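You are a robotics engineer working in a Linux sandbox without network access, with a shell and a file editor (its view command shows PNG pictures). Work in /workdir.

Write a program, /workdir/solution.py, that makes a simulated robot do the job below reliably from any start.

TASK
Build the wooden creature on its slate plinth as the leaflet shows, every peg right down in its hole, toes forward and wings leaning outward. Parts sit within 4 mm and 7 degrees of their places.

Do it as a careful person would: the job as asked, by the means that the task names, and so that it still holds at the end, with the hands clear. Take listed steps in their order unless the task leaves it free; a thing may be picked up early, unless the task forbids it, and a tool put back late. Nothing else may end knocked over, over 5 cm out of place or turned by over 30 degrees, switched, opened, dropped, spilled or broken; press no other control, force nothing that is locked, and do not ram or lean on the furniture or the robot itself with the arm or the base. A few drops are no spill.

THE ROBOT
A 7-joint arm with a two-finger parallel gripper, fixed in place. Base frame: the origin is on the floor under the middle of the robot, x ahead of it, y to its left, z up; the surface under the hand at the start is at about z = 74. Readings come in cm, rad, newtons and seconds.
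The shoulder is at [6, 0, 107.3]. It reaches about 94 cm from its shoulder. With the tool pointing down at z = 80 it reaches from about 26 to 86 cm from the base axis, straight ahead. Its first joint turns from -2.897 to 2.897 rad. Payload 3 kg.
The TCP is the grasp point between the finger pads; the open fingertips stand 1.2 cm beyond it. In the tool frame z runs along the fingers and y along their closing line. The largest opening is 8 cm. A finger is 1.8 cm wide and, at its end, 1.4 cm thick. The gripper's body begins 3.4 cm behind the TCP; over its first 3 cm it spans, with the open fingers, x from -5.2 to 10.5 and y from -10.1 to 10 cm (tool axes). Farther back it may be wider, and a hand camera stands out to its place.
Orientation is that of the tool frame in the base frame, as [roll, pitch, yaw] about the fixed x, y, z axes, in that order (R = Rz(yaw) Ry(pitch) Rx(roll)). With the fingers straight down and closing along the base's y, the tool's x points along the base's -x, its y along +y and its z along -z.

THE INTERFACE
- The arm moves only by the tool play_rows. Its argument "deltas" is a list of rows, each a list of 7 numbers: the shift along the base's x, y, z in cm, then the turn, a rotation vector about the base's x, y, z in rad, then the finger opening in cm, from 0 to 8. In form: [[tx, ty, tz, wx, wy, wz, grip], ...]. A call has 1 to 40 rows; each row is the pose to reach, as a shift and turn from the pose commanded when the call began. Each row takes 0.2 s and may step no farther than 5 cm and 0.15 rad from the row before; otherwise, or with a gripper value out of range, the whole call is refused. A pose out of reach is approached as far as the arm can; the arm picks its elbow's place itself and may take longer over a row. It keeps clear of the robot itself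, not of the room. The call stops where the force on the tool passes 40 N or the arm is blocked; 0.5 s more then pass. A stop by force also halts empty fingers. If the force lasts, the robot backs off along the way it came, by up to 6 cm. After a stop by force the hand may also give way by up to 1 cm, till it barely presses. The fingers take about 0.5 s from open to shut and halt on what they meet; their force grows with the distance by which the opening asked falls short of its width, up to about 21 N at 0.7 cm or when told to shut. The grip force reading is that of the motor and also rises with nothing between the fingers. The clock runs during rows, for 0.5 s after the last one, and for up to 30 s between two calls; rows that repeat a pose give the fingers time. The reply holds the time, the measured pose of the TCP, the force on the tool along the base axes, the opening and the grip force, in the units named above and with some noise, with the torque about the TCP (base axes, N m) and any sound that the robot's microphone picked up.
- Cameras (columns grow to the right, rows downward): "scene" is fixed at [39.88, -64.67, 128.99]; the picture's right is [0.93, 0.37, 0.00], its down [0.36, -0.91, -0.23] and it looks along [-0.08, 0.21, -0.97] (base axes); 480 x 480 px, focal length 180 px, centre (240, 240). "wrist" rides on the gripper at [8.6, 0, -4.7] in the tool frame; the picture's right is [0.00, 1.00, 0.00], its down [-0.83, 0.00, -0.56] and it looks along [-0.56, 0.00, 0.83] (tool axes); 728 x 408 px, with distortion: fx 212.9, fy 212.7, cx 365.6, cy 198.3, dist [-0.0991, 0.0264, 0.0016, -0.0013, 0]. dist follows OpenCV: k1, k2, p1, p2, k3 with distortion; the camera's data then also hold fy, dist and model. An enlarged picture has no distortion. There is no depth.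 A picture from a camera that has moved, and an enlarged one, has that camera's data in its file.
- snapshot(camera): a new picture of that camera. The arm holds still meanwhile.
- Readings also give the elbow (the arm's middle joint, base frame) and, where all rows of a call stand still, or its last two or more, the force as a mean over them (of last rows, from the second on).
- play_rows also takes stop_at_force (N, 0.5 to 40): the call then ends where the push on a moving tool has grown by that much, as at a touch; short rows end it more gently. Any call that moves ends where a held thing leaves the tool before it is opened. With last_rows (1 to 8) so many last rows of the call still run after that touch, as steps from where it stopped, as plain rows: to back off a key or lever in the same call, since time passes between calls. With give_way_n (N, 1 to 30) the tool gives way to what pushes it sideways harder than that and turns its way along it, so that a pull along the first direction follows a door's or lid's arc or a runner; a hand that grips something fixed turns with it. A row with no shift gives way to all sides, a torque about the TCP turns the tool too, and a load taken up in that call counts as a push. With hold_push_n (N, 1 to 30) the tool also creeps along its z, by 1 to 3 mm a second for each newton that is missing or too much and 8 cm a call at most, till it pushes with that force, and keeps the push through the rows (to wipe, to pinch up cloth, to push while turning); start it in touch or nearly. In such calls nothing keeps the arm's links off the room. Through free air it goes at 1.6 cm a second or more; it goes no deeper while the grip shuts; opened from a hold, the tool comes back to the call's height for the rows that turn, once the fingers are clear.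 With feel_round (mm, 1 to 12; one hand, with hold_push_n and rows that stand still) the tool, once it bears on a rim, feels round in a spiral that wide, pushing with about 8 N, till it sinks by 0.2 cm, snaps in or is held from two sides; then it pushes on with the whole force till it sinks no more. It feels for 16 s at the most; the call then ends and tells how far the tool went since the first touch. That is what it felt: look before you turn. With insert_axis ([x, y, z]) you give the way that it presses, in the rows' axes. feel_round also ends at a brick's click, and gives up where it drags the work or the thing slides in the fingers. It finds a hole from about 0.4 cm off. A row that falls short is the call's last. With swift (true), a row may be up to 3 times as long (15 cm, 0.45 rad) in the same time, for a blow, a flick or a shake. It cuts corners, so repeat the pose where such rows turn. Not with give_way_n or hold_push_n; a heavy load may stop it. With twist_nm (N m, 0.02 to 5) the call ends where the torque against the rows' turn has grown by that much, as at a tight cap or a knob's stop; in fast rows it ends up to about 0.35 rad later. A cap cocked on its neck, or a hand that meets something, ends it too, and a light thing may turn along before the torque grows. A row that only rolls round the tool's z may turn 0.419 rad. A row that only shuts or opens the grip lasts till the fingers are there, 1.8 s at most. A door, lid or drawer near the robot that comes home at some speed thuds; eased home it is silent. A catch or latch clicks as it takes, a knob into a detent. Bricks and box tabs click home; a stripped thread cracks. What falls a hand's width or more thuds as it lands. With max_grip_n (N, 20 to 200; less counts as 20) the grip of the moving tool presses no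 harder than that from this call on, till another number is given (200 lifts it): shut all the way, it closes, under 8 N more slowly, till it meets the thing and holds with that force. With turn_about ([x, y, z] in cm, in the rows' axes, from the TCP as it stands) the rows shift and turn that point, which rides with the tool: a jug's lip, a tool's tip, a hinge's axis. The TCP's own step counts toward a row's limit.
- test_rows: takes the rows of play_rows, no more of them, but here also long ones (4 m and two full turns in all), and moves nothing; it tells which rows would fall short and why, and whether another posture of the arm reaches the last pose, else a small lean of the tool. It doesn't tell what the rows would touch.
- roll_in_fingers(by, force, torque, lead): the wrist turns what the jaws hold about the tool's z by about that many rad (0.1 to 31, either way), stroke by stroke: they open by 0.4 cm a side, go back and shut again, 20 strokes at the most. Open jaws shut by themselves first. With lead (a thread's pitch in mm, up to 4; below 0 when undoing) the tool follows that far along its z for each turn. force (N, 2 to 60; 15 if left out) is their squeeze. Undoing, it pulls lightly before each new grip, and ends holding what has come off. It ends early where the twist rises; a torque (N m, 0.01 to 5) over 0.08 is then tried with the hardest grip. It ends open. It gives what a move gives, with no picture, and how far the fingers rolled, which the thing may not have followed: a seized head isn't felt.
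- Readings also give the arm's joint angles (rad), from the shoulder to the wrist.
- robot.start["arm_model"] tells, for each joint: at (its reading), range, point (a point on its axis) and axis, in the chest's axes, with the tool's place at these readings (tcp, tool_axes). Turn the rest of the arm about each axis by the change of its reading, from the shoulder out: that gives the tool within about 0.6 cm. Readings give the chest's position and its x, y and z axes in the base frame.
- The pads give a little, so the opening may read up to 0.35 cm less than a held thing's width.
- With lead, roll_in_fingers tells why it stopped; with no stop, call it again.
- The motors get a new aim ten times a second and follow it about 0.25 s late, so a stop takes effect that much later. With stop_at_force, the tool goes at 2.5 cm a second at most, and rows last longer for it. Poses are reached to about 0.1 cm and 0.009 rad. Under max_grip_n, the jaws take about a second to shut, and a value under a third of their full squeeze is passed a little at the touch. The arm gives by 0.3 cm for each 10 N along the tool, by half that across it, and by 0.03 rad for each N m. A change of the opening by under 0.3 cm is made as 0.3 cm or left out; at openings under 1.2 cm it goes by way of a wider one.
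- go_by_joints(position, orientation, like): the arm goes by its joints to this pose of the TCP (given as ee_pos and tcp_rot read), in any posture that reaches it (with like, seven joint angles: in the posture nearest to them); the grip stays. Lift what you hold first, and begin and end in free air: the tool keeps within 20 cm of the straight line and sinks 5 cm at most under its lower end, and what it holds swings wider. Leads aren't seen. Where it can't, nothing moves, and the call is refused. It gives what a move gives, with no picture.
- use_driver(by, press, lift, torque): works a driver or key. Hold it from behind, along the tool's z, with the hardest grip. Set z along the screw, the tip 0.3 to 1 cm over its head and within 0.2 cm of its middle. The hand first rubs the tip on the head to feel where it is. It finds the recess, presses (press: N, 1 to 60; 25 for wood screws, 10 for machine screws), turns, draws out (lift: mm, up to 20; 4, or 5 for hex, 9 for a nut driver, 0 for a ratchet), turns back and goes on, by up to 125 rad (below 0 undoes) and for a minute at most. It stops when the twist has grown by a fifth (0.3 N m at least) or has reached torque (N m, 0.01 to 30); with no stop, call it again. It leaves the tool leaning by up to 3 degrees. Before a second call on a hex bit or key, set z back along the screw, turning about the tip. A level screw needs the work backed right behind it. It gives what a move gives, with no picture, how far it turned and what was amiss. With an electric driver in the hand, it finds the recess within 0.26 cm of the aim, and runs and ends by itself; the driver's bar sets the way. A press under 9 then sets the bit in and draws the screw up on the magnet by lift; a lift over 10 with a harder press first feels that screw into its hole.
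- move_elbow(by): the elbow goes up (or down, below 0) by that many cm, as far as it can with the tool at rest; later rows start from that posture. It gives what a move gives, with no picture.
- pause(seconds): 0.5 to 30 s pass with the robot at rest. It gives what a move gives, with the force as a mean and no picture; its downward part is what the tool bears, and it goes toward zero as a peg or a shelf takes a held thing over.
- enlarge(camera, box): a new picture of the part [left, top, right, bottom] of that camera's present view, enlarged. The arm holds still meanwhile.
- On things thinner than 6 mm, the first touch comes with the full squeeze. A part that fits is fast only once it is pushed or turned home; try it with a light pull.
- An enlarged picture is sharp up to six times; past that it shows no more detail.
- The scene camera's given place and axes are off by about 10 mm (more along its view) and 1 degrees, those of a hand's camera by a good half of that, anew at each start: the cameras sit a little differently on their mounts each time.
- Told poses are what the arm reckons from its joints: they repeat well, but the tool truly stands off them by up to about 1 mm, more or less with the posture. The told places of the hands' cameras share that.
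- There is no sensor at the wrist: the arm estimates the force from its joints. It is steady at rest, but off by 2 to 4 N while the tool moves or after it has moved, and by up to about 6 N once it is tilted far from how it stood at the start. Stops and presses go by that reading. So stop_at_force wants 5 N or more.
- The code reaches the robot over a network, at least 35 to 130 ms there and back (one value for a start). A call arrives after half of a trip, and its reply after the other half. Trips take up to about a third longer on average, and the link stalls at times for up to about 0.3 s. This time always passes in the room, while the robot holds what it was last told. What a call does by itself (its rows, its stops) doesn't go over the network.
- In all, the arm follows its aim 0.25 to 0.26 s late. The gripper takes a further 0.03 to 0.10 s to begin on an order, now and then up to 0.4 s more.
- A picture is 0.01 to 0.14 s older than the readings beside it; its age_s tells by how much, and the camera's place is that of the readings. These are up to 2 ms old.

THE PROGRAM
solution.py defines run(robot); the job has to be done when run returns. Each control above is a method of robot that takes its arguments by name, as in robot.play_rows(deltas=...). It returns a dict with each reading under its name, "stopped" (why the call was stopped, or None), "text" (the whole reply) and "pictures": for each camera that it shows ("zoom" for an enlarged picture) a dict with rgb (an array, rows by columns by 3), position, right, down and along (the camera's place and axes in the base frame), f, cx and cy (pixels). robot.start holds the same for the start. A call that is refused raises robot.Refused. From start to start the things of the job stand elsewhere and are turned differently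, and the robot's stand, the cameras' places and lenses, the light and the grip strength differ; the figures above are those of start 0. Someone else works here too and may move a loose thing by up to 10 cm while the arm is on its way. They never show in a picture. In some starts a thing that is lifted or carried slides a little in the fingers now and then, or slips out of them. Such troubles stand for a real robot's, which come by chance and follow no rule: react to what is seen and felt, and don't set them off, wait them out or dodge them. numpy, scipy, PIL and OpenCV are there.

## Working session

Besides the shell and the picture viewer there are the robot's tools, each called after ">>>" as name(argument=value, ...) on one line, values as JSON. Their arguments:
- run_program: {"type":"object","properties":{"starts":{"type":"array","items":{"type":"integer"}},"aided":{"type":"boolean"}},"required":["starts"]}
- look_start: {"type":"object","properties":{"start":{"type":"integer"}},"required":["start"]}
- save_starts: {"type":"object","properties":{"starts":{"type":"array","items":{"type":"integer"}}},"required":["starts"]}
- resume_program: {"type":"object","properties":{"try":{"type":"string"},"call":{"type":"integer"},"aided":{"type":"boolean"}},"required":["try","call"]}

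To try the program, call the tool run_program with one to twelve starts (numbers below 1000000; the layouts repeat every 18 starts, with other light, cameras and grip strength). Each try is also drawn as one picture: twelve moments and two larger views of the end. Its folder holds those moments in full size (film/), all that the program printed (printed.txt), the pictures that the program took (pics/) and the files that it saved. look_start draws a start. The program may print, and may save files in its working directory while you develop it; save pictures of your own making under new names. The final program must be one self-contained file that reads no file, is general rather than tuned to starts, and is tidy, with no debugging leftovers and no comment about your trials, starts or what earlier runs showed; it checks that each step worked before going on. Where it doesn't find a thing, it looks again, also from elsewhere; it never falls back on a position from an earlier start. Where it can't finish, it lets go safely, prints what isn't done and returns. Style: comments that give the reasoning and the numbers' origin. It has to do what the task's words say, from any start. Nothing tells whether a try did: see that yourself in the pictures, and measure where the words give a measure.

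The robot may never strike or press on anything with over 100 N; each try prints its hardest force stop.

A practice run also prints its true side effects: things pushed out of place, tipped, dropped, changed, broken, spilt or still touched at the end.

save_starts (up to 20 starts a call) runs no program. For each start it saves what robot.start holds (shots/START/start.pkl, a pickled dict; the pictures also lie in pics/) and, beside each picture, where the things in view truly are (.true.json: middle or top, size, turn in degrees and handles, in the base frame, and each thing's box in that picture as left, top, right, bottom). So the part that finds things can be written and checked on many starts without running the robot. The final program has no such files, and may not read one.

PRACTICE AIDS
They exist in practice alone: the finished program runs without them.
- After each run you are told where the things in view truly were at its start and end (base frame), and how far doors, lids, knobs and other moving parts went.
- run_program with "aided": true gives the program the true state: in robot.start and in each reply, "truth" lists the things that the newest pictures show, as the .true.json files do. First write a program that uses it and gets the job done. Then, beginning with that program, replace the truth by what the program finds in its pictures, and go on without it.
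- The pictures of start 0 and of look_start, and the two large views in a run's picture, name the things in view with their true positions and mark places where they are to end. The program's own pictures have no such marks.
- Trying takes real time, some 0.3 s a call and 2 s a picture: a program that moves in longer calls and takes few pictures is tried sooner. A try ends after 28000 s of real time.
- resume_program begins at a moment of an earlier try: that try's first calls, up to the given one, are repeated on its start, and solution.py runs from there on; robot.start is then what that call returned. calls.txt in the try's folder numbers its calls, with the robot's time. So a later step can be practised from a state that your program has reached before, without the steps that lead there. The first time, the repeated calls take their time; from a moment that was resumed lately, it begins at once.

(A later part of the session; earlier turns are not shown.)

```bash
cd /workdir/dev/src; cat 10_geometry.py 20_models.py
```

```text
"""Builds the wooden creature on its slate plinth, in the order of the leaflet.

Every part has a measured model. The wrist camera is calibrated on the plinth, the parts are
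found by colour and their models are fitted to the pictures' edges. For each part a grasp is
chosen that is clear of everything both where it lies and where it goes; if there is none, the
part is first stood in its holder on the parts board or laid down anew. Its place in the fingers
is measured before it is set in, and its seat is checked afterwards.

Units: cm, rad, N. Poses are 4 x 4 matrices. A part's own frame has x toward the creature's nose,
y to its left and z up, and its origin is where the part bears on the one below it.
"""
import functools
import itertools
import sys

import cv2
import numpy as np
from scipy.ndimage import grey_dilation
from scipy.optimize import least_squares
from scipy.spatial import ConvexHull
from scipy.spatial.transform import Rotation

EX, EY, EZ = np.eye(3)


class Trouble(Exception):
    """A step did not work; the caller may try it another way."""


# ---------------------------------------------------------------------------- geometry

def unit(v):
    v = np.asarray(v, float)
    return v / np.maximum(np.linalg.norm(v, axis=-1, keepdims=True), 1e-12)


def turn(vector):
    return cv2.Rodrigues(np.asarray(vector, float))[0]


def turn_vector(R):
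    return Rotation.from_matrix(R).as_rotvec()


def turn_onto(a, b):
    """The shortest turn that takes direction a onto direction b."""
    axis = np.cross(a, b)
    if np.linalg.norm(axis) < 1e-9:
        axis = np.cross(a, np.eye(3)[np.argmin(np.abs(a))])
    return turn(unit(axis) * np.arccos(np.clip(np.dot(unit(a), unit(b)), -1, 1)))


def level(azimuth):
    return np.array([np.cos(azimuth), np.sin(azimuth), 0])


def pose(p=(0, 0, 0), R=np.eye(3)):
    T = np.eye(4)
    T[:3, :3], T[:3, 3] = R, p
    return T


def inverse(T):
    return pose(-T[:3, :3].T @ T[:3, 3], T[:3, :3].T)


def carry(T, points):
    return np.asarray(points) @ T[:3, :3].T + T[:3, 3]


def shifted(T, by):
    return pose(T[:3, 3] + by, T[:3, :3])


def turned_about(T, R, centre):
    return pose(centre + R @ (T[:3, 3] - centre), R @ T[:3, :3])


def heading(T):
    return np.arctan2(T[1, 0], T[0, 0])


def between(A, B, t):
    R = turn(t * turn_vector(B[:3, :3] @ A[:3, :3].T)) @ A[:3, :3]
    return pose(A[:3, 3] + t * (B[:3, 3] - A[:3, 3]), R)


def apart(A, B):
    """Distance and angle between two poses."""
    cosine = ((A[:3, :3] * B[:3, :3]).sum() - 1) / 2
    return np.linalg.norm(A[:3, 3] - B[:3, 3]), np.arccos(np.clip(cosine, -1, 1))


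def convex_pieces(outline):
    """Cuts a counter-clockwise polygon into convex ones; gives lists of its corner numbers."""
    def left(a, b, c):
        (ux, uy), (vx, vy) = outline[b] - outline[a], outline[c] - outline[a]
        return ux * vy - uy * vx

    def split(ring):
        n = len(ring)
        hollow = [k for k in range(n) if left(ring[k - 1], ring[k], ring[(k + 1) % n]) < -1e-9]
        if not hollow:
            return [ring]
        ring = ring[hollow[0]:] + ring[:hollow[0]]
        a = ring[0]
        for k in sorted(range(2, n - 1), key=lambda k: np.linalg.norm(outline[ring[k]] - outline[a])):
            b = ring[k]
            inward = left(a, ring[1], b) > 0 or left(ring[-1], a, b) > 0
            crossed = any(left(a, b, c) * left(a, b, d) < 0 and left(c, d, a) * left(c, d, b) < 0
                          for c, d in zip(ring, ring[1:] + [a]))
            if inward and not crossed:
                return split(ring[:k + 1]) + split(ring[k:] + [a])
        return [ring]
    return split(list(range(len(outline))))


def rectangle(length, width, z, x=0.0, y=0.0):
    return np.array([[x + sx * length / 2, y + sy * width / 2, z]
                     for sx, sy in ((1, -1), (1, 1), (-1, 1), (-1, -1))])


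def circle(radius, z, x=0.0, y=0.0, n=20):
    a = np.arange(n) * 2 * np.pi / n
    return np.c_[x + radius * np.cos(a), y + radius * np.sin(a), np.full(n, z)]


def section(x, half, low, high, bevel=None):
    """A cross-section at x: a rectangle, or an octagon with its corners cut by bevel = (across, up)."""
    side = [(half, low), (half, high)]
    if bevel:
        side = [(half - bevel[0], low), (half, low + bevel[1]), (half, high - bevel[1]), (half - bevel[0], high)]
    return np.array([(x, y, z) for y, z in side] + [(x, -y, z) for y, z in side[::-1]])


def thinned(points, step):
    return points[np.unique(np.round(points / step), axis=0, return_index=True)[1]]


class Shape:
    """A rigid thing: convex pieces (to draw it and to hide things) and the edges that show.

    An edge is an OUTLINE, seen where one of its two faces is turned away from the camera, a RIM,
    where a face meets a dark hole, or a SEAM, where a peg leaves the painted wood.
    """
    OUTLINE, RIM, SEAM = range(3)

    def __init__(self, name, colour):
        self.name, self.colour, self.pieces, self.edges, self.peg_length = name, colour, [], [], 0.0

    def _edge(self, a, b, n1, n2, kind, colour, rounding=0.0):
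        self.edges.append((a, b, n1, n2, kind, colour or self.colour, rounding))

    def loft(self, rings, colour=None, rounding=0.0, pieces=None):
        """A solid through rings of corresponding corners, each counter-clockwise about the way on."""
        rings = np.asarray(rings, float)
        ahead = np.roll(rings, -1, 1)
        sides = unit(np.cross(ahead[1:] - rings[:-1], rings[1:] - ahead[:-1]))
        caps = unit(np.cross(rings, ahead).sum(1))
        faces = np.concatenate([-caps[:1, None] + 0 * sides[:1], sides, caps[-1:, None] + 0 * sides[:1]])
        for i, k in np.ndindex(rings.shape[:2]):
            self._edge(rings[i, k], ahead[i, k], faces[i, k], faces[i + 1, k], self.OUTLINE, colour, rounding)
            if i:
                self._edge(rings[i - 1, k], rings[i, k], faces[i, k - 1], faces[i, k], self.OUTLINE, colour, rounding)
        for corners in pieces or [slice(None)]:
            self.pieces.append((rings[:, corners].reshape(-1, 3), colour or self.colour))
        return self

    def box(self, xs, ys, zs, colour=None):
        return self.loft([rectangle(np.ptp(xs), np.ptp(ys), z, np.mean(xs), np.mean(ys)) for z in zs], colour)

    def plate(self, outline, thickness, colour=None, lean=0.0):
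        """A counter-clockwise (x, z) outline sawn from a board; lean is its shift in y per cm of height."""
        outline = np.asarray(outline, float)
        x, z = outline.T
        rings = [np.c_[x, side * thickness / 2 + lean * z, z] for side in (1, -1)]
        return self.loft(rings, colour, 0.08, convex_pieces(outline))

    def peg(self, length, width, root, tip, x=0.0):
        """A square peg from height root to height tip; its end is chamfered by 0.18 over 0.25 cm."""
        rings = [rectangle(length, width, root, x), rectangle(length, width, tip - np.sign(tip - root) * 0.25, x),
                 rectangle(length - 0.36, width - 0.36, tip, x)]
        self.loft(rings if tip > root else rings[::-1], "peg")
        for a, b in zip(rings[0], np.roll(rings[0], -1, 0)):
            self._edge(a, b, unit(np.cross(b - a, EZ)), np.sign(root - tip) * EZ, self.SEAM, "peg")
        return self

    def hole(self, ring):
        for a, b in zip(ring, np.roll(ring, -1, 0)):
            self._edge(a, b, EZ, unit(np.cross(EZ, b - a)), self.RIM, None)
        return self

    def done(self, step=0.15, pale=None):
        """Samples the edges and works out the pieces' planes. pale(x, z) tells where teal gives way to cream."""
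        a, b, n1, n2, kind, colour, rounding = map(np.array, zip(*self.edges))
        counts = np.ceil(np.linalg.norm(b - a, axis=1) / step).astype(int)
        k = np.repeat(np.arange(len(a)), counts)
        t = np.concatenate([(np.arange(n) + 0.5) / n for n in counts])[:, None]
        at, colour = a[k] + t * (b - a)[k], colour[k]
        if pale:
            colour = np.where(pale(at[:, 0], at[:, 2]) & (colour == "teal"), "any", colour)
        self.samples = dict(at=at, along=unit(b - a)[k], n1=n1[k], n2=n2[k], kind=kind[k], colour=colour,
                            rounding=rounding[k])
        self.hulls = [ConvexHull(p) for p, _ in self.pieces]
        self.planes = [np.unique(h.equations.round(5), axis=0) for h in self.hulls]
        self.corners = np.vstack([p for p, _ in self.pieces])
        self.patches = self.pieces
        self.middle = (self.corners.min(0) + self.corners.max(0)) / 2
        self.radius = np.linalg.norm(self.corners - self.middle, axis=1).max()
        cones = np.array([[*h.points[k], h.points.mean(0)] for h in self.hulls for k in h.simplices])
        self.centre_of_mass = np.average(cones.mean(1), 0, np.abs(np.linalg.det(cones[:, :3] - cones[:, 3:])))
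        return self

    @functools.lru_cache(maxsize=None)
    def skin(self, step):
        """Points on the surface, about a step apart."""
        points = []
        for hull in self.hulls:
            for corners in hull.points[hull.simplices]:
                n = int(1.5 * np.linalg.norm(corners - np.roll(corners, 1, 0), axis=1).max() / step) + 1
                i, j = np.triu_indices(n + 1)
                points.append(np.c_[i, j - i, n - j] / n @ corners)
        return np.vstack([self.corners, thinned(np.vstack(points), step)])

    def resting(self, down):
        """The way down once the shape is laid on a flat top with about that side down."""
        planes = ConvexHull(self.corners).equations
        height = -(planes[:, :3] @ self.centre_of_mass + planes[:, 3])
        for _ in range(4):      # it topples from facet to facet of its hull, toward the one below its weight
            down = planes[np.argmax(planes[:, :3] @ down / height), :3]
        return down

    def hides(self, eye, points, slack=0.03):
        """Which points are hidden from the eye by this shape (all in its own frame)."""
        hidden = np.zeros(len(points), bool)
        for planes in self.planes:
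            d0 = points @ planes[:, :3].T + planes[:, 3] + slack
            d1 = planes[:, :3] @ eye + planes[:, 3] + slack
            t = d0 / np.where(np.abs(d0 - d1) < 1e-9, 1e-9, d0 - d1)
            enter = np.where(d0 > 0, np.where(d1 > 0, 2, t), 0).max(1)
            leave = np.where((d0 <= 0) & (d1 > 0), t, 1).min(1)
            hidden |= enter < leave
        return hidden


class Thing:
    """A shape and where it is. into is the thing that its peg stands in; takes are a holder's parts."""

    def __init__(self, shape, T, into=None, takes=()):
        self.shape, self.T, self.into, self.takes, self.seat = shape, T, into, takes, None

    @property
    def middle(self):
        return carry(self.T, self.shape.middle)


# ---------------------------------------------------------------------------- the kit, as measured in close-ups

TABLE, MAT, PLINTH_HEIGHT = 74.0, 74.6, 2.6
PLAY = 0.08                     # a hole is so much wider than its peg
LEAN = 0.286                    # a wing leans outward by 16 degrees from its peg


def part(shape, rests, pinches, peg_length=0.0, pale=None):
    """Adds how a part may lie (ways down, the steady ones first) and where it may be pinched.

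    A pinch is a point, the closing line through it and a cost: 0 for broad parallel faces.
    """
    shape.done(pale=pale)
    shape.peg_length, shape.pinches = peg_length, pinches
    shape.steady = 4 if shape.name in ("body", "head") else 2
    settled = [shape.resting(down) for down in rests]
    shape.rests = [s if s @ down > 0.7 else down for s, down in zip(settled, rests)]
    return shape


def raised(degrees):
    """The x axis, raised toward z."""
    return turn(-np.radians(degrees) * EY) @ EX


def wing(name, side):
    shape = Shape(name, "purple").plate(
        [(-1.26, 0), (1.28, 0), (1.4, 1.89), (0.91, 4.36), (-0.09, 6.5), (-2.3, 7.7), (-5.32, 7.88), (-4.29, 6.4),
         (-4.67, 5.04), (-3.28, 4.7), (-3.18, 3.23), (-1.89, 2.8), (-1.29, 1.28)], 0.6, lean=side * LEAN)
    normal = unit(EY - side * LEAN * EZ)
    return part(shape.peg(1.8, 0.6, 0, -1.8), (EY, -EY),
                [((x, side * LEAN * z, z), line, cost) for x, z, line, cost in (
                    (-0.2, 4.2, normal, 0), (-1.0, 5.6, normal, 0), (0, 0.9, EX, 0.4), (-1.1, 3.9, raised(7), 0.4))], 1.8)


def crest(name, colour, outline, peg):
    height = outline[4][1]
    return part(Shape(name, colour).plate(outline, 0.68).peg(peg, 0.68, 0, -1.8), (EY, -EY),
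                [((-0.1, 0, 0.42 * height), EY, 0), ((-0.05, 0, 0.25 * height), raised(6), 1)], 1.8)


def ruff_ring(z):
    """Twelve lobes, each traced by four corners."""
    return circle(1, z, n=48) * np.c_[np.tile([[2.61], [2.52], [2.3], [2.52]], (12, 2)), np.ones(48)]


def body():
    shape = Shape("body", "teal").loft([section(*s, bevel=(0.5, 0.69)) for s in (
        (-6.89, 2.35, 1.74, 3.24), (-6.53, 2.56, 0.92, 4.15), (-5.68, 2.78, 0.21, 5), (-4.08, 2.8, 0, 5),
        (5.76, 2.8, 0, 5), (6.38, 2.6, 0.43, 4.42), (6.89, 2.5, 1.37, 3.73))])
    for length, width, x, y in ((1.4, 1.2, 4.35, 0), (1.8, 0.6, 1.45, 1.6), (1.8, 0.6, 1.45, -1.6),
                                (1.4, 0.7, -0.56, 0), (0.9, 0.7, -2.71, 0), (1.2, 1.0, -4.65, 0)):
        shape.hole(rectangle(length + PLAY, width + PLAY, 5, x, y))
    return part(shape, (-EZ, EZ, EY, -EY), [((0.1, 0, 3.3), EY, 0), ((0.1, 0, 1.7), EY, 0.3), ((0.1, 1.3, 2.5), EZ, 0.5),
                                            ((0.1, -1.3, 2.5), EZ, 0.5)],
                1.1, lambda x, z: (x > 6) & (z < 4) | (z < 1.2) & (x > -4))


def head():
    shape = Shape("head", "teal").loft([section(x - HEAD_HOLE, *s) for x, *s in (
        (-3.39, 1.19, 0.7, 2.63), (-2.79, 1.9, 0, 3.4), (-0.12, 1.9, 0, 3.4), (2.91, 1.19, 0.21, 2.01),
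        (3.39, 0.89, 0.6, 1.51))], rounding=0.08)
    for y in (-1.05, 1.05):
        shape.hole(circle(0.44, 3.4, HORN_X, y))
    return part(shape, (-EZ, EZ, EY, -EY, -EX),
                [((-1.1 - HEAD_HOLE, 0, 1.9), EY, 0), ((-1.1 - HEAD_HOLE, 0, 1.7), EZ, 0.3),
                 ((-HEAD_HOLE, 0, 1.1), EX, 1)], 1.2, lambda x, z: (x + HEAD_HOLE > -0.3) & (z < 0.9))


HEAD_HOLE = -1.45               # the hole under the head, from the head's middle
HORN_X = -1.81 - HEAD_HOLE
BODY_X = -0.1                   # the body's middle over the plinth's

FRONT_LEG = part(
    Shape("front leg", "teal").plate([(-1, 0), (1.6, 0), (1.4, 0.7), (0.6, 1), (0.5, 2), (0.92, 3.4), (1, 4.6),
                                      (-1.38, 4.6), (-1.4, 3.8), (-1, 2.4), (-1.1, 1)], 1.4)
    .peg(1, 1, 0, -1.2).peg(1, 1, 4.6, 5.7, -0.2), (EY, -EY, -EZ, EZ, EX, -EX),
    [((-0.2, 0, 4.1), raised(-2), 0.1), ((-0.2, 0, 3.9), EY, 0), ((-0.2, 0, 5.1), EX, 0.5), ((-0.2, 0, 5.1), EY, 0.5)],
    1.2, lambda x, z: (x > 0.3) & (z < 0.65))
HIND_LEG = part(
    Shape("hind leg", "teal").plate([(-1.2, 0), (2.15, 0), (1.9, 0.73), (0.4, 0.93), (0.3, 1.7), (1.4, 2.73),
                                     (1.8, 3.8), (1.6, 4.6), (-2, 4.6), (-2.3, 3.65), (-2.1, 2.6), (-1.33, 1.62),
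                                     (-1.4, 0.8)], 1.4)
    .peg(1.6, 1, 0, -1.2).peg(1.6, 1, 4.6, 5.7, -0.2), (EY, -EY, -EZ, EZ, EX, -EX),
    [((-0.25, 0, 3.65), raised(13), 0.4), ((-0.27, 0, 3.7), raised(-18), 0.4), ((-0.2, 0, 3.8), EY, 0),
     ((-0.2, 0, 5.1), EX, 0.3), ((-0.2, 0, 5.1), EY, 0.2)], 1.2, lambda x, z: (x > 0.7) & (z < 0.65))
NECK = part(
    Shape("neck", "teal").loft([rectangle(2.6, 2.43, 0), rectangle(2.64, 2.5, 1.55, 0.85),
                                rectangle(2.25, 2.15, 3.2, 1.58)], rounding=0.15)
    .peg(1.4, 1.2, 0, -1.8).peg(1, 1, 3.2, 5.2, 1.6), (EY, -EY, -EZ, EZ, EX, -EX),
    [((1.6, 0, 4.1), EX, 0), ((1.6, 0, 4.1), EY, 0.2), ((0.8, 0, 1.3), EY, 0.4), ((0.85, 0, 1.5), raised(-29), 0.6)],
    1.8, lambda x, z: x - 0.43 * z > 0.6)
# The neck's cream front takes up a third of it, too much to be passed over when its colours are drawn.
NECK.patches = NECK.pieces[1:] + [(np.vstack([rectangle(1.95, 2.43, 0, -0.32), rectangle(1.9, 2.5, 1.55, 0.45),
                                              rectangle(1.6, 2.15, 3.2, 1.25)]), "teal"),
                                  (np.vstack([rectangle(0.65, 2.43, 0, 0.98), rectangle(0.75, 2.5, 1.55, 1.8),
                                              rectangle(0.65, 2.15, 3.2, 2.38)]), "pale")]
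TAIL = part(
    Shape("tail", "teal").plate([(-1.3, 0), (0.83, 0), (0.23, 1.21), (-1.66, 1.56), (-2.83, 2.19), (-3.32, 3.3),
                                 (-4.6, 3.0), (-4.06, 1.51), (-2.74, 0.36)], 1.2)
    .plate([(-4.6, 3.2), (-3.35, 3.25), (-2.1, 4.96), (-3.06, 5.15), (-2.65, 6.99), (-3.79, 6.35), (-4.51, 8.05),
            (-4.99, 6.33), (-6.13, 7.05), (-5.57, 5.19), (-6.63, 5.32), (-5.64, 3.58)], 1.2, "orange")
    .peg(1.2, 1, 0, -1.8), (EY, -EY),
    [((-0.5, 0, 0.8), EY, 0), ((-1.8, 0, 1.0), EY, 0.2), ((-3.5, 0, 2.3), EY, 0.3), ((-4.2, 0, 4.6), EY, 0.2),
     ((-4.1, 0, 3.2), EX, 1)], 1.8)
RED_CREST = crest("red crest", "red", [(-0.98, 0), (0.98, 0), (0.8, 1.33), (0.04, 2.48), (-0.86, 3.18), (-1.17, 1.38)], 1.4)
ORANGE_CREST = crest("orange crest", "orange",
                     [(-0.73, 0), (0.73, 0), (0.66, 0.92), (0.06, 1.73), (-0.61, 2.2), (-0.81, 1.06)], 0.9)
LEFT_WING, RIGHT_WING = wing("left wing", 1), wing("right wing", -1)
HORN = part(
    Shape("horn", "cream").loft([circle(r, z) for r, z in ((0.73, 0), (0.73, 1.2), (0.43, 2.55), (0.15, 3.5))])
    .loft([circle(r, z) for r, z in ((0.11, -1.3), (0.4, -0.9), (0.4, 0))]), (-EY,), [((0, 0, 0.6), EX, 0)], 1.3)
RUFF = part(Shape("ruff", "yellow").loft([ruff_ring(0), ruff_ring(0.8)]).hole(rectangle(1.06, 1.06, 0.8)), (-EZ,),
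            [((0, 0, 0.4), EY, 0), ((0, 0, 0.4), EX, 0)], 2.0)
BODY, HEAD, WINGS = body(), head(), (LEFT_WING, RIGHT_WING)

PLINTH = Shape("plinth", "any").box((-8.5, 8.5), (-4.8, 4.8), (-PLINTH_HEIGHT, 0))
for hole_length, hole_x, hole_y in ((1, 4, 1.5), (1, 4, -1.5), (1.6, -3.4, 1.5), (1.6, -3.4, -1.5)):
    PLINTH.hole(rectangle(hole_length + PLAY, 1 + PLAY, 0, hole_x, hole_y))
PLINTH.done()

# The leaflet's steps. A seat is a part, what bears it, and its place on that.
STEPS = [
    [(FRONT_LEG, PLINTH, (4, 1.5, 0)), (FRONT_LEG, PLINTH, (4, -1.5, 0))],
    [(HIND_LEG, PLINTH, (-3.4, 1.5, 0)), (HIND_LEG, PLINTH, (-3.4, -1.5, 0))],
    [(BODY, PLINTH, (BODY_X, 0, 4.6))],
    [(RED_CREST, BODY, (-0.56, 0, 5))],
    [(ORANGE_CREST, BODY, (-2.71, 0, 5))],
    [(TAIL, BODY, (-4.65, 0, 5))],
    [(NECK, BODY, (4.35, 0, 5))],
    [(LEFT_WING, BODY, (1.45, 1.6, 5)), (RIGHT_WING, BODY, (1.45, -1.6, 5))],
    [(RUFF, NECK, (1.6, 0, 3.2))],
    [(HEAD, NECK, (1.6, 0, 4.0))],
    [(HORN, HEAD, (HORN_X, 1.05, 3.4)), (HORN, HEAD, (HORN_X, -1.05, 3.4))],
]
KIT = [seat[0] for step in STEPS for seat in step]


def holder(length, width, height, round_hole=False):
    """A block on the board whose top, like a seat, is at its origin."""
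    shape = Shape("holder", "holder").box((-length / 2, length / 2), (-width / 2, width / 2), (-height, 0))
    shape.hole(circle(0.44, 0) if round_hole else rectangle(length - 1.5, width - 1.1, 0))
    return shape.done()


def board_fittings(board):
    """The holders of the parts board. Its frame is on the mat, under the middle of the plinth's place."""
    return [Thing(holder(*size), board @ pose((x, y, size[2])), None, takes) for takes, size, places in (
        ((FRONT_LEG,), (2.57, 2.18, 1.2), ((14.5, -6.5), (22, -6.5))),
        ((HIND_LEG,), (3.17, 2.18, 1.2), ((-15, -6.5), (-23.5, -6.5))),
        ((LEFT_WING, RIGHT_WING), (3.38, 1.77, 1.8), ((-27, -16.5), (29.5, -16.5))),
        ((HORN,), (1.97, 1.97, 1.3, True), ((32.5, 2.5), (30.5, -6.5))),
        ((NECK,), (2.98, 2.38, 1.8), ((16, -16.5),)),
        ((TAIL,), (2.77, 2.18, 1.8), ((-13, -16.5),)),
        ((RED_CREST,), (2.97, 1.88, 1.8), ((-32, -6.5),)),
        ((ORANGE_CREST,), (2.47, 1.88, 1.8), ((-32.5, 2.5),)),
        ((RUFF,), (2.6, 2.6, 0.9), ((25.5, 2.5),))) for x, y in places]


BOARD_X, BOARD_Y = (-38, 38), (-22.5, 7.5)
BOARD = (Shape("board", "grey").box(BOARD_X, BOARD_Y, (TABLE - MAT, 0))
         .box((-37.9, -36.7), (-13.5, -1.5), (0, 1.8), "holder").box((36.7, 37.9), (-13.5, -1.5), (0, 1.8), "holder")
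         .done(1.0))
# The leaflet leans against the wall behind the board. Beyond the board's ends stand other things.
SURROUNDINGS = (Shape("surroundings", "any")
                .loft([rectangle(44, 40, -0.6, 4.7, -45), rectangle(44, 21, 26.5, 4.7, -54.5)])
                .box((-90, 90), (-70, -46), (-0.6, 90)).box((-90, -44.5), (-14, 12), (-0.6, 4.5))
                .box((-90, -37), (-46, -27.5), (-0.6, 3)).box((48, 90), (-46, -20), (-0.6, 12)).done(10.0))

# The gripper in the tool frame; a finger's y starts at its pad's face.
PAD_X, PAD_Z = 0.9, (-0.5, 1.2)
FINGER = (Shape("finger", "any").box((-PAD_X, PAD_X), (0, 1.4), PAD_Z)
          .loft([rectangle(2.1, 0.9, -2.1, 0, 1.95), rectangle(1.8, 0.6, -0.5, 0, 1.1)])
          .box((-1.05, 1.05), (1.2, 2.4), (-3.4, -2.1)).done(1.0))
HAND = (Shape("hand", "any").box((-2, 2), (-10.1, 10.1), (-10.8, -3.4)).box((-5.2, -2), (-1.5, 1.5), (-8.1, -4.3))
        .box((7.1, 10.5), (-1.3, 1.3), (-8.1, -4.8)).box((2, 7.7), (-1.3, 1.3), (-10, -6))
        .box((-7.3, 7.3), (-7.3, 7.3), (-16, -11)).done(5.0))
PALM = Shape("palm", "any").box((-2, 2), (-10.1, 10.1), (-10.8, -3.4)).done(5.0)


def finger_poses(opening):
    return pose((0, opening / 2, 0)), pose((0, -opening / 2, 0), turn(np.pi * EZ))
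```

```bash
cd /workdir/dev/src; cat 30_vision.py
```

```text
# ---------------------------------------------------------------------------- pictures

def ramp(x, low, high):
    return np.clip((x - low) / (high - low), 0, 1)


def tint(rgb):
    """Redness, blueness and lightness of colours that are scaled so that the grey mat reads 100."""
    r, g, b = np.moveaxis(np.log(np.maximum(rgb, 0) + 10), -1, 0)
    return r - g, b - g, (r + g + b) / 3 - np.log(110)


def likeness(colour, rgb):
    """From 0 to 1, how much pixels look like a paint. The ramps lie between the paints' measured tints."""
    red, blue, light = tint(rgb)
    if colour == "teal":
        return ramp(-red, 0.2, 0.45)
    if colour == "purple":
        return ramp(blue, 0.15, 0.35) * ramp(red, 0.03, 0.15)
    if colour == "yellow":
        return ramp(-blue, 0.6, 0.85) * ramp(-red, -0.42, -0.3)
    if colour == "orange":
        return ramp(red - blue, 0.95, 1.25) * ramp(red, 0.3, 0.42) * ramp(-blue - 0.7 * red, 0.0, 0.2)
    if colour == "red":
        return ramp(red, 0.65, 0.9)
    if colour in ("peg", "holder"):
        return ramp(red - blue, 0.15, 0.35) * ramp(-red, -0.9, -0.7) * ramp(-blue, 0.0, 0.1)
    if colour == "cream":
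        return ramp(red - blue, 0.05, 0.14) * ramp(-red, -0.3, -0.2) * ramp(-blue, 0.0, 0.06)
    if colour == "grey":
        return ramp(-np.hypot(red, blue), -0.22, -0.1)
    return np.ones_like(light)


class View:
    """A picture as an ideal pinhole camera would have taken it, and that camera's pose."""

    def __init__(self, picture, mount=np.eye(4), grey=(130, 130, 130), blockers=()):
        self.f, self.centre = picture["f"], np.array([picture["cx"], picture["cy"]]) - 0.5
        self.raw = picture["rgb"]
        if picture.get("dist") is not None:
            lens = np.array([[self.f, 0, self.centre[0]], [0, picture["fy"], self.centre[1]], [0, 0, 1]])
            ideal = lens.copy()
            ideal[1, 1] = self.f
            self.raw = cv2.undistort(self.raw, lens, np.asarray(picture["dist"], float), None, ideal)
        self.size = np.array(self.raw.shape[1::-1])
        axes = Rotation.from_matrix(np.c_[picture["right"], picture["down"], picture["along"]]).as_matrix()
        self.told = pose(picture["position"], axes)
        self.T = self.told @ mount
        self.blockers = list(blockers)      # the gripper, and what it holds
        self.balance(grey)

    def balance(self, grey):
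        self.rgb = cv2.GaussianBlur(self.raw.astype(np.float32), (0, 0), 0.7) * (100 / np.float32(grey))
        self.masks = {}

    def project(self, points, T=None):
        """Pixels and depths."""
        T = self.T if T is None else T
        local = (points - T[:3, 3]) @ T[:3, :3]
        depth = np.maximum(local[..., 2], 0.5)
        return self.centre + self.f * local[..., :2] / depth[..., None], depth

    def on_level(self, pixels, z):
        ray = np.insert((np.asarray(pixels) - self.centre) / self.f, 2, 1, axis=-1) @ self.T[:3, :3].T
        return self.T[:3, 3] + ray * ((z - self.T[2, 3]) / np.minimum(ray[..., 2:], -1e-3))

    def shows(self, pixels, border=2):
        return np.all((pixels > border) & (pixels < self.size - 1 - border), axis=-1)

    def sample(self, pixels, image=None):
        pixels = pixels.astype(np.float32)
        return cv2.remap(self.rgb if image is None else image, pixels[..., 0], pixels[..., 1],
                         cv2.INTER_LINEAR, borderMode=cv2.BORDER_REPLICATE)

    def mask(self, colour):
        if colour not in self.masks:
            like = likeness(colour, self.rgb)
            if colour == "cream":   # its hue is nearly the table's, but it holds more blue than what is around it
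                size = int(2.2 * self.f / (self.T[2, 3] - TABLE)) | 1
                blue = cv2.GaussianBlur(np.log(self.rgb[..., 2] + 10), (0, 0), 1)
                like *= ramp(cv2.morphologyEx(blue, cv2.MORPH_TOPHAT, np.ones((size, size))), 0.07, 0.17)
            self.masks[colour] = like.astype(np.float32)
        return self.masks[colour]

    def paint(self, shape):
        return self.mask(shape.colour) + (self.mask("orange") if shape is TAIL else 0)

    def outlines(self, shape, T):
        """The outlines of the shape's colours in the picture, the far ones first."""
        seen = sorted(((*self.project(carry(T, corners)), colour) for corners, colour in shape.patches),
                      key=lambda patch: -patch[1].mean())
        return [(cv2.convexHull(pixels.astype(np.float32))[:, 0], colour) for pixels, _, colour in seen]

    def covered(self, things, margin=0, bare=True):
        """The pixels that these things take up; without bare, only those with the things' main paint."""
        image = np.zeros(self.raw.shape[:2], np.uint8)
        for thing in things:
            for outline, colour in self.outlines(thing.shape, thing.T):
                cv2.fillConvexPoly(image, np.round(outline).astype(np.int32), int(bare or colour not in ("peg", "pale")))
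        return cv2.dilate(image, np.ones((2 * margin + 1,) * 2)) > 0


# ---------------------------------------------------------------------------- fitting models to edges

def in_the_way(view, shape, T, others):
    """Those of the other things that may hide a part of the shape."""
    eye, middle = view.T[:3, 3], carry(T, shape.middle)
    sight = middle - eye
    return [other for other in [*view.blockers, *others] if np.linalg.norm(
        other.middle - eye - sight * np.clip((other.middle - eye) @ sight / (sight @ sight), 0, 1)
    ) < shape.radius + other.shape.radius]


def visible_edges(view, shape, T, others=()):
    """The edge samples that the view should show: their numbers, their places, and the way outward."""
    s = shape.samples
    eye = carry(inverse(T), view.T[:3, 3])
    sight = unit(eye - s["at"])
    f1, f2 = (s["n1"] * sight).sum(1), (s["n2"] * sight).sum(1)
    outline = s["kind"] == Shape.OUTLINE
    k = np.flatnonzero(np.where(outline, f1 * f2 < 0, f1 > 0.2) & (np.abs((s["along"] * sight).sum(1)) < 0.95))
    k = k[view.shows(view.project(carry(T, s["at"][k]))[0], 6)]
    k = k[~shape.hides(eye, s["at"][k])]
    n1, n2, kind = s["n1"][k], s["n2"][k], s["kind"][k, None]
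    out = unit(np.cross(s["along"][k], sight[k]))
    out *= np.sign((out * np.where(kind == Shape.OUTLINE, n1 + n2, n2)).sum(1))[:, None]
    # A rounded edge stands back from the sharp one by its radius times this.
    back = ((n1 + n2) * out).sum(1) / np.maximum(1 + (n1 * n2).sum(1), 0.3) - 1
    at = s["at"][k] - out * (s["rounding"][k] * np.maximum(back, 0))[:, None]
    clear = np.ones(len(k), bool)
    for other in in_the_way(view, shape, T, others):
        into = inverse(other.T)
        clear &= ~other.shape.hides(carry(into, view.T[:3, 3]), carry(into @ T, at + 0.3 * sight[k]), -0.03)
    return k[clear], at[clear], out[clear]


def in_sight(view, shape, T, others):
    """Whether the view should show enough of the shape's edges (4 cm of them) to judge by."""
    return len(visible_edges(view, shape, T, others)[0]) > 26


def match_edges(view, shape, T, reach, others=()):
    """Searches across each visible edge, up to reach cm either way, for its image.

    Gives the samples' numbers and own places, the pixels found, the search directions and weights.
    """
    k, at, out = visible_edges(view, shape, T, others)
    if len(k) == 0:
        return k, at, np.zeros((0, 2)), np.zeros((0, 2)), np.zeros(0)
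    s = shape.samples
    u, depth = view.project(carry(T, at))
    along = unit(view.project(carry(T, at + 0.01 * s["along"][k]))[0] - u)
    normal = np.c_[along[:, 1], -along[:, 0]]
    normal *= np.sign((normal * (view.project(carry(T, at + 0.01 * out))[0] - u)).sum(1))[:, None]
    span = max(reach * view.f / np.median(depth), 1.5)
    step = max(0.75, span / 16)
    half = int(np.ceil(span / step))
    offsets = np.arange(-half - 4, half + 5) * step
    line = u[:, None] + offsets[None, :, None] * normal[:, None]
    rgb = sum(view.sample(line + t * along[:, None]) for t in (-1.5, 0, 1.5)) / 3
    red, blue, light = tint(rgb)

    def jump(x, d):
        return x[:, 4 + d:x.shape[1] - 4 + d] - x[:, 4 - d:x.shape[1] - 4 - d]

    kind, colour = s["kind"][k, None], s["colour"][k]
    # Shadows change lightness alone, so along outlines a change of hue counts for more.
    strength = np.where(kind == Shape.RIM, np.maximum(-jump(light, 2), 0),
                        np.sqrt(jump(red, 2) ** 2 + jump(blue, 2) ** 2 + 0.3 * jump(light, 2) ** 2))
    like = np.ones(light.shape)
    for c in set(colour):
        like[colour == c] = likeness(c, rgb[colour == c])
    painted = (colour != "any")[:, None] & (kind != Shape.RIM)
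    fits = np.where(painted, (0.1 + 0.9 * like[:, :-8]) * (1 - 0.65 * like[:, 8:]), 0.5)
    score = strength / (strength + 0.12) * fits
    best = (score * np.exp(-0.4 * (offsets[4:-4] / span) ** 2) * (1 + 0.1 * np.log(strength + 0.01))).argmax(1)
    # Blur mixes the two sides' colours, so the edge lies at the centre of the change in plain RGB.
    rows = np.arange(len(k))[:, None]
    near = rgb[rows, best[:, None] + np.arange(9)]
    slope = np.maximum((np.diff(near, axis=1) * unit(near[:, 6] - near[:, 2])[:, None]).sum(2), 0) ** 2
    slope *= np.exp(-0.5 * ((np.arange(8) - 3.5) / 2.5) ** 2)
    found = offsets[best + 4] + step * (slope @ (np.arange(8) - 3.5)) / (slope.sum(1) + 1e-6)
    return k, at, u + found[:, None] * normal, normal, ramp(score[rows[:, 0], best], 0.05, 0.3)


def fit(shape, T, views, others=(), reaches=(0.5, 0.3, 0.15, 0.1), spread=(1, 1, 1, 0.3, 0.3, 0.3), prior=None,
        frame=None, floor=None):
    """Moves a model until its edges lie on those of the views; gives its pose and the share that agrees.

    spread says how far it may be from the prior pose: shifts of the frame's origin and turns about
    it, in the frame's axes (if left out, the model's middle with the base's axes). floor gives the
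    height under points, for a thing that lies loose.
    """
    prior = T if prior is None else prior
    frame = pose(carry(prior, shape.middle)) if frame is None else frame
    axes, pivot = frame[:3, :3], carry(inverse(prior), frame[:3, 3])
    stiffness = 1 / np.square(spread)
    agree = 0.0
    for reach in reaches:
        matches = [(v, *match_edges(v, shape, T, reach, others)[1:]) for v in views]
        if sum(len(m[1]) for m in matches) < 10:
            return T, 0.0
        for _ in range(5):
            rows, errors, weights, pixels = [], [], [], []
            for view, at, found, normal, weight in matches:
                X = carry(T, at)
                u, depth = view.project(X)
                g = np.c_[normal, -(normal * (u - view.centre)).sum(1) / view.f] @ view.T[:3, :3].T
                rows.append(np.c_[g @ axes, np.cross(X - carry(T, pivot), g) @ axes])
                errors.append((normal * (found - u)).sum(1) * depth / view.f)
                weights.append(weight)
                pixels.append(depth / view.f)
            J, e, w = np.vstack(rows), np.concatenate(errors), np.concatenate(weights)
            # Neighbouring samples share their errors, so each counts as good to 0.7 mm only.
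            robust = w / (1 + (e / max(0.3 * reach, 0.03)) ** 2) ** 2 / 0.07 ** 2
            gone = np.r_[(carry(T, pivot) - frame[:3, 3]) @ axes, turn_vector(T[:3, :3] @ prior[:3, :3].T) @ axes]
            normal_matrix, pull = J.T @ (robust[:, None] * J) + np.diag(stiffness), J.T @ (robust * e) - stiffness * gone
            if floor:
                X = carry(T, shape.corners)
                gaps = X[:, 2] - floor(X)
                low = gaps < gaps.min() + 0.05
                row = np.r_[axes[2], np.cross(X[low].mean(0) - carry(T, pivot), EZ) @ axes]
                weight = 300 / (1 + (max(gaps.min(), 0) / 0.3) ** 2) ** 2      # it may lie on something else
                normal_matrix, pull = normal_matrix + weight * np.outer(row, row), pull - weight * gaps.min() * row
            x = np.linalg.solve(normal_matrix, pull)
            T = shifted(turned_about(T, turn(axes @ x[3:]), carry(T, pivot)), axes @ x[:3])
        agree = float(np.mean((w > 0.3) & (np.abs(e) < 0.045 + 0.5 * np.concatenate(pixels))))
    return T, agree


def paint_share(shape, T, views, others):
    """How well the shape's paint fills its outline (three quarters count as all) and ends there."""
    within, around = [], []
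    for view in views:
        depth = view.project(carry(T, shape.middle))[1]
        near = [other for other in in_the_way(view, shape, T, others) if other.shape.name != "holder"]
        hidden = view.covered([other for other in near if view.project(other.middle)[1] < depth])
        whole = [view.covered([Thing(shape, T), *near * beside], int(margin * view.f / depth) + 1)
                 for beside, margin in ((0, 0.7), (1, 0.1))]
        within.append(view.paint(shape)[view.covered([Thing(shape, T)], bare=False) & ~hidden])
        around.append(view.paint(shape)[whole[0] & ~whole[1]])
    within, around = (np.concatenate([*shares, [0]]).mean() for shares in (within, around))
    return min(1, within / (0.55 if shape is HORN else 0.75)) * (1 - around)


def overlap(a, b):
    """Whether a good part of one thing lies inside the other."""
    for one, other in ((a, b), (b, a)):
        if np.linalg.norm(one.middle - other.middle) < one.shape.radius + other.shape.radius:
            points = carry(inverse(other.T) @ one.T, one.shape.skin(0.4))
            if np.mean(np.any([(points @ p[:, :3].T + p[:, 3]).max(1) < 0.15 for p in other.shape.planes], 0)) > 0.2:
                return True
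    return False


# ---------------------------------------------------------------------------- finding things

def best_match(features, templates, angles):
    """Slides turned templates over feature maps of the same scale; gives score, row, column and angle.

    Each template is a function of the template's own x and y in cells; its weights add up to zero.
    """
    best = (-np.inf, 0, 0, 0)
    for angle in angles:
        score = sum(cv2.filter2D(feature.astype(np.float32), -1, template(angle).astype(np.float32))
                    for feature, template in zip(features, templates))
        best = max(best, (score.max(), *np.unravel_index(score.argmax(), score.shape), angle))
    return best


def contrast(inside, around, cell, half):
    """A template that takes the mean over some rectangles less the mean over the rest of others."""
    grid = np.stack(np.meshgrid(*[np.arange(-round(half / cell), round(half / cell) + 1) * cell] * 2, indexing="ij"), -1)

    def template(angle):
        x, y = np.moveaxis(grid @ turn(angle * EZ)[:2, :2], -1, 0)
        first, second = (np.any([(x > a) & (x < b) & (y > c) & (y < d) for a, b, c, d in boxes], 0)
                         for boxes in (inside, around))
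        return first / first.sum() - (second & ~first) / (second & ~first).sum()
    return template


def from_above(view, T, cell, half):
    """The picture laid onto the level square around T; gives its tints and the cells' places."""
    steps = np.arange(-half, half + cell / 2, cell)
    places = carry(T, np.stack(np.broadcast_arrays(steps[:, None], steps, 0.0), -1))
    pixels, depth = view.project(places)
    seen = view.shows(pixels) & (depth > 1)
    return [np.where(seen, t, np.median(t[seen]) if seen.any() else 0) for t in tint(view.sample(pixels))], places


def find_board(view):
    """The mat is less warm in hue than the table around it and has teal things on it; the plinth is darker."""
    (red, blue, light), places = from_above(view, pose((40, 0, MAT)), 1.0, 90)
    mat, plinth = (*BOARD_X, *BOARD_Y), (-8.5, 8.5, -4.8, 4.8)
    middling = ramp(blue - red - np.median(blue - red), 0.08, 0.25) * ramp(np.median(light) - light, -0.7, -0.4)
    dark = np.minimum(cv2.medianBlur(light.astype(np.float32), 5) - cv2.blur(light, (25, 25)), 0).clip(-0.3)
    score, i, j, angle = best_match((middling + 4 * ramp(-red, 0.25, 0.45), -dark),
                                    (contrast([mat], [(-43, 43, -25, 13)], 1.0, 50),
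                                     contrast([plinth], [(-12, 12, -9, 7.5)], 1.0, 50)), np.radians(np.arange(0, 360, 3)))
    return pose(places[i, j], turn(angle * EZ)), score


def find_plinth(view, near, within):
    """Looks for the four dark holes, up to some cm from where they are expected."""
    (_, _, light), places = from_above(view, near, 0.15, within + 6)
    holes = [(x - l / 2, x + l / 2, y - 0.54, y + 0.54) for x, l in ((4, 1.08), (-3.4, 1.68)) for y in (-1.5, 1.5)]
    dark = np.minimum(cv2.morphologyEx(light, cv2.MORPH_BLACKHAT, np.ones((15, 15))), 0.5)
    score, i, j, angle = best_match([dark], [contrast(holes, [(-6, 6.5, -3.3, 3.3)], 0.15, 7.5)], np.arange(-7, 8) * 0.035)
    return pose(places[i, j], near[:3, :3] @ turn(angle * EZ)), score


def calibrate(views, plinth, mount):
    """The camera's true mount and the plinth's pose that together explain all views of the plinth.

    With each view comes the plinth's pose as fitted to it alone, in the camera's frame.
    """
    matches = [match_edges(view, PLINTH, view.T @ T, 0.1)[1:] for view, T in views]

    def unpack(x):
        return pose(x[:3], turn(x[3:6])), pose(x[6:9], turn(x[9] * EZ))

    def misfit(x, scale):
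        mount, plinth = unpack(x)
        errors = []
        for (view, _), (at, found, normal, weight) in zip(views, matches):
            pixels, depth = view.project(carry(plinth, at), view.told @ mount)
            errors.append(((found - pixels) * normal).sum(1) * depth / view.f * weight)
        errors = np.concatenate(errors) / scale
        errors = scale * np.sign(errors) * np.sqrt(np.log1p(errors ** 2))       # stray matches count little
        # Weak priors: the mount is off by about 6 mm and 0.6 degrees, and the plinth stands on the mat.
        return np.r_[errors, 0.1 * x[:3], 6 * x[3:6], 3 * (x[8] - MAT - PLINTH_HEIGHT)]

    x = np.r_[mount[:3, 3], turn_vector(mount[:3, :3]), plinth[:3, 3], heading(plinth)]
    for scale in (1.0, 0.25, 0.06):
        x = least_squares(misfit, x, args=[scale]).x
    return unpack(x)


def silhouette_guesses(view, shape, spot, floor):
    """For each way the shape may lie near the spot, the poses whose outline matches the paint best, with scores."""
    centre, depth = view.project(spot)
    scale = 6 * depth / view.f                      # 6 pixels to the cm are enough for this
    half = int(6 * (1.5 * shape.radius + 2))
    crop = np.array([[scale, 0, half - scale * centre[0]], [0, scale, half - scale * centre[1]]])
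    paint, peg = (cv2.warpAffine(cv2.blur(mask, (max(1, round(1 / scale)),) * 2), crop, (2 * half + 1,) * 2)
                  for mask in (view.paint(shape), view.mask("peg")))
    guesses = []
    for down in shape.rests:
        lying = turn_onto(down, -EZ)
        best = []
        for yaw in np.arange(24) * np.pi / 12:
            R = turn(yaw * EZ) @ lying
            T = pose(spot - R @ shape.middle, R)
            T[2, 3] += floor - carry(T, shape.corners)[:, 2].min()
            outlines = [(outline * scale, colour) for outline, colour in view.outlines(shape, T)]
            corners = np.vstack([outline for outline, _ in outlines])
            corner, size = corners.min(0) - 4, np.ceil(np.ptp(corners, axis=0)).astype(int) + 9
            if size.max() > 2 * half:
                continue
            image = np.zeros(size[::-1], np.uint8)
            for outline, colour in outlines:
                cv2.fillConvexPoly(image, np.round(16 * (outline - corner)).astype(np.int32),
                                   {"peg": 1, "pale": 3}.get(colour, 2), shift=4)
            inside, pegs = image == 2, image == 1
            if inside.sum() < 20:
                continue
            ring = (cv2.dilate(image, np.ones((7, 7))) > 0) & ~inside
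            score = cv2.matchTemplate(paint, np.float32(inside / inside.sum() - ring / ring.sum()), cv2.TM_CCORR)
            if pegs.sum() > 10:
                score += 0.15 * (cv2.matchTemplate(peg, np.float32(pegs / pegs.sum()), cv2.TM_CCORR) - 0.7)
            _, top, _, place = cv2.minMaxLoc(score)
            middle = carry(T, shape.middle)
            moved = view.project(middle)[0] + (np.array(place) - crop[:, 2] - corner) / scale
            best.append((top, shifted(T, view.on_level(moved, middle[2]) - middle)))
        peaks = [g for g, before, after in zip(best, best[-1:] + best, best[1:] + best[:1])
                 if g[0] >= max(before[0], after[0])]
        guesses += sorted(peaks, key=lambda g: -g[0])[:3]
    return guesses
```

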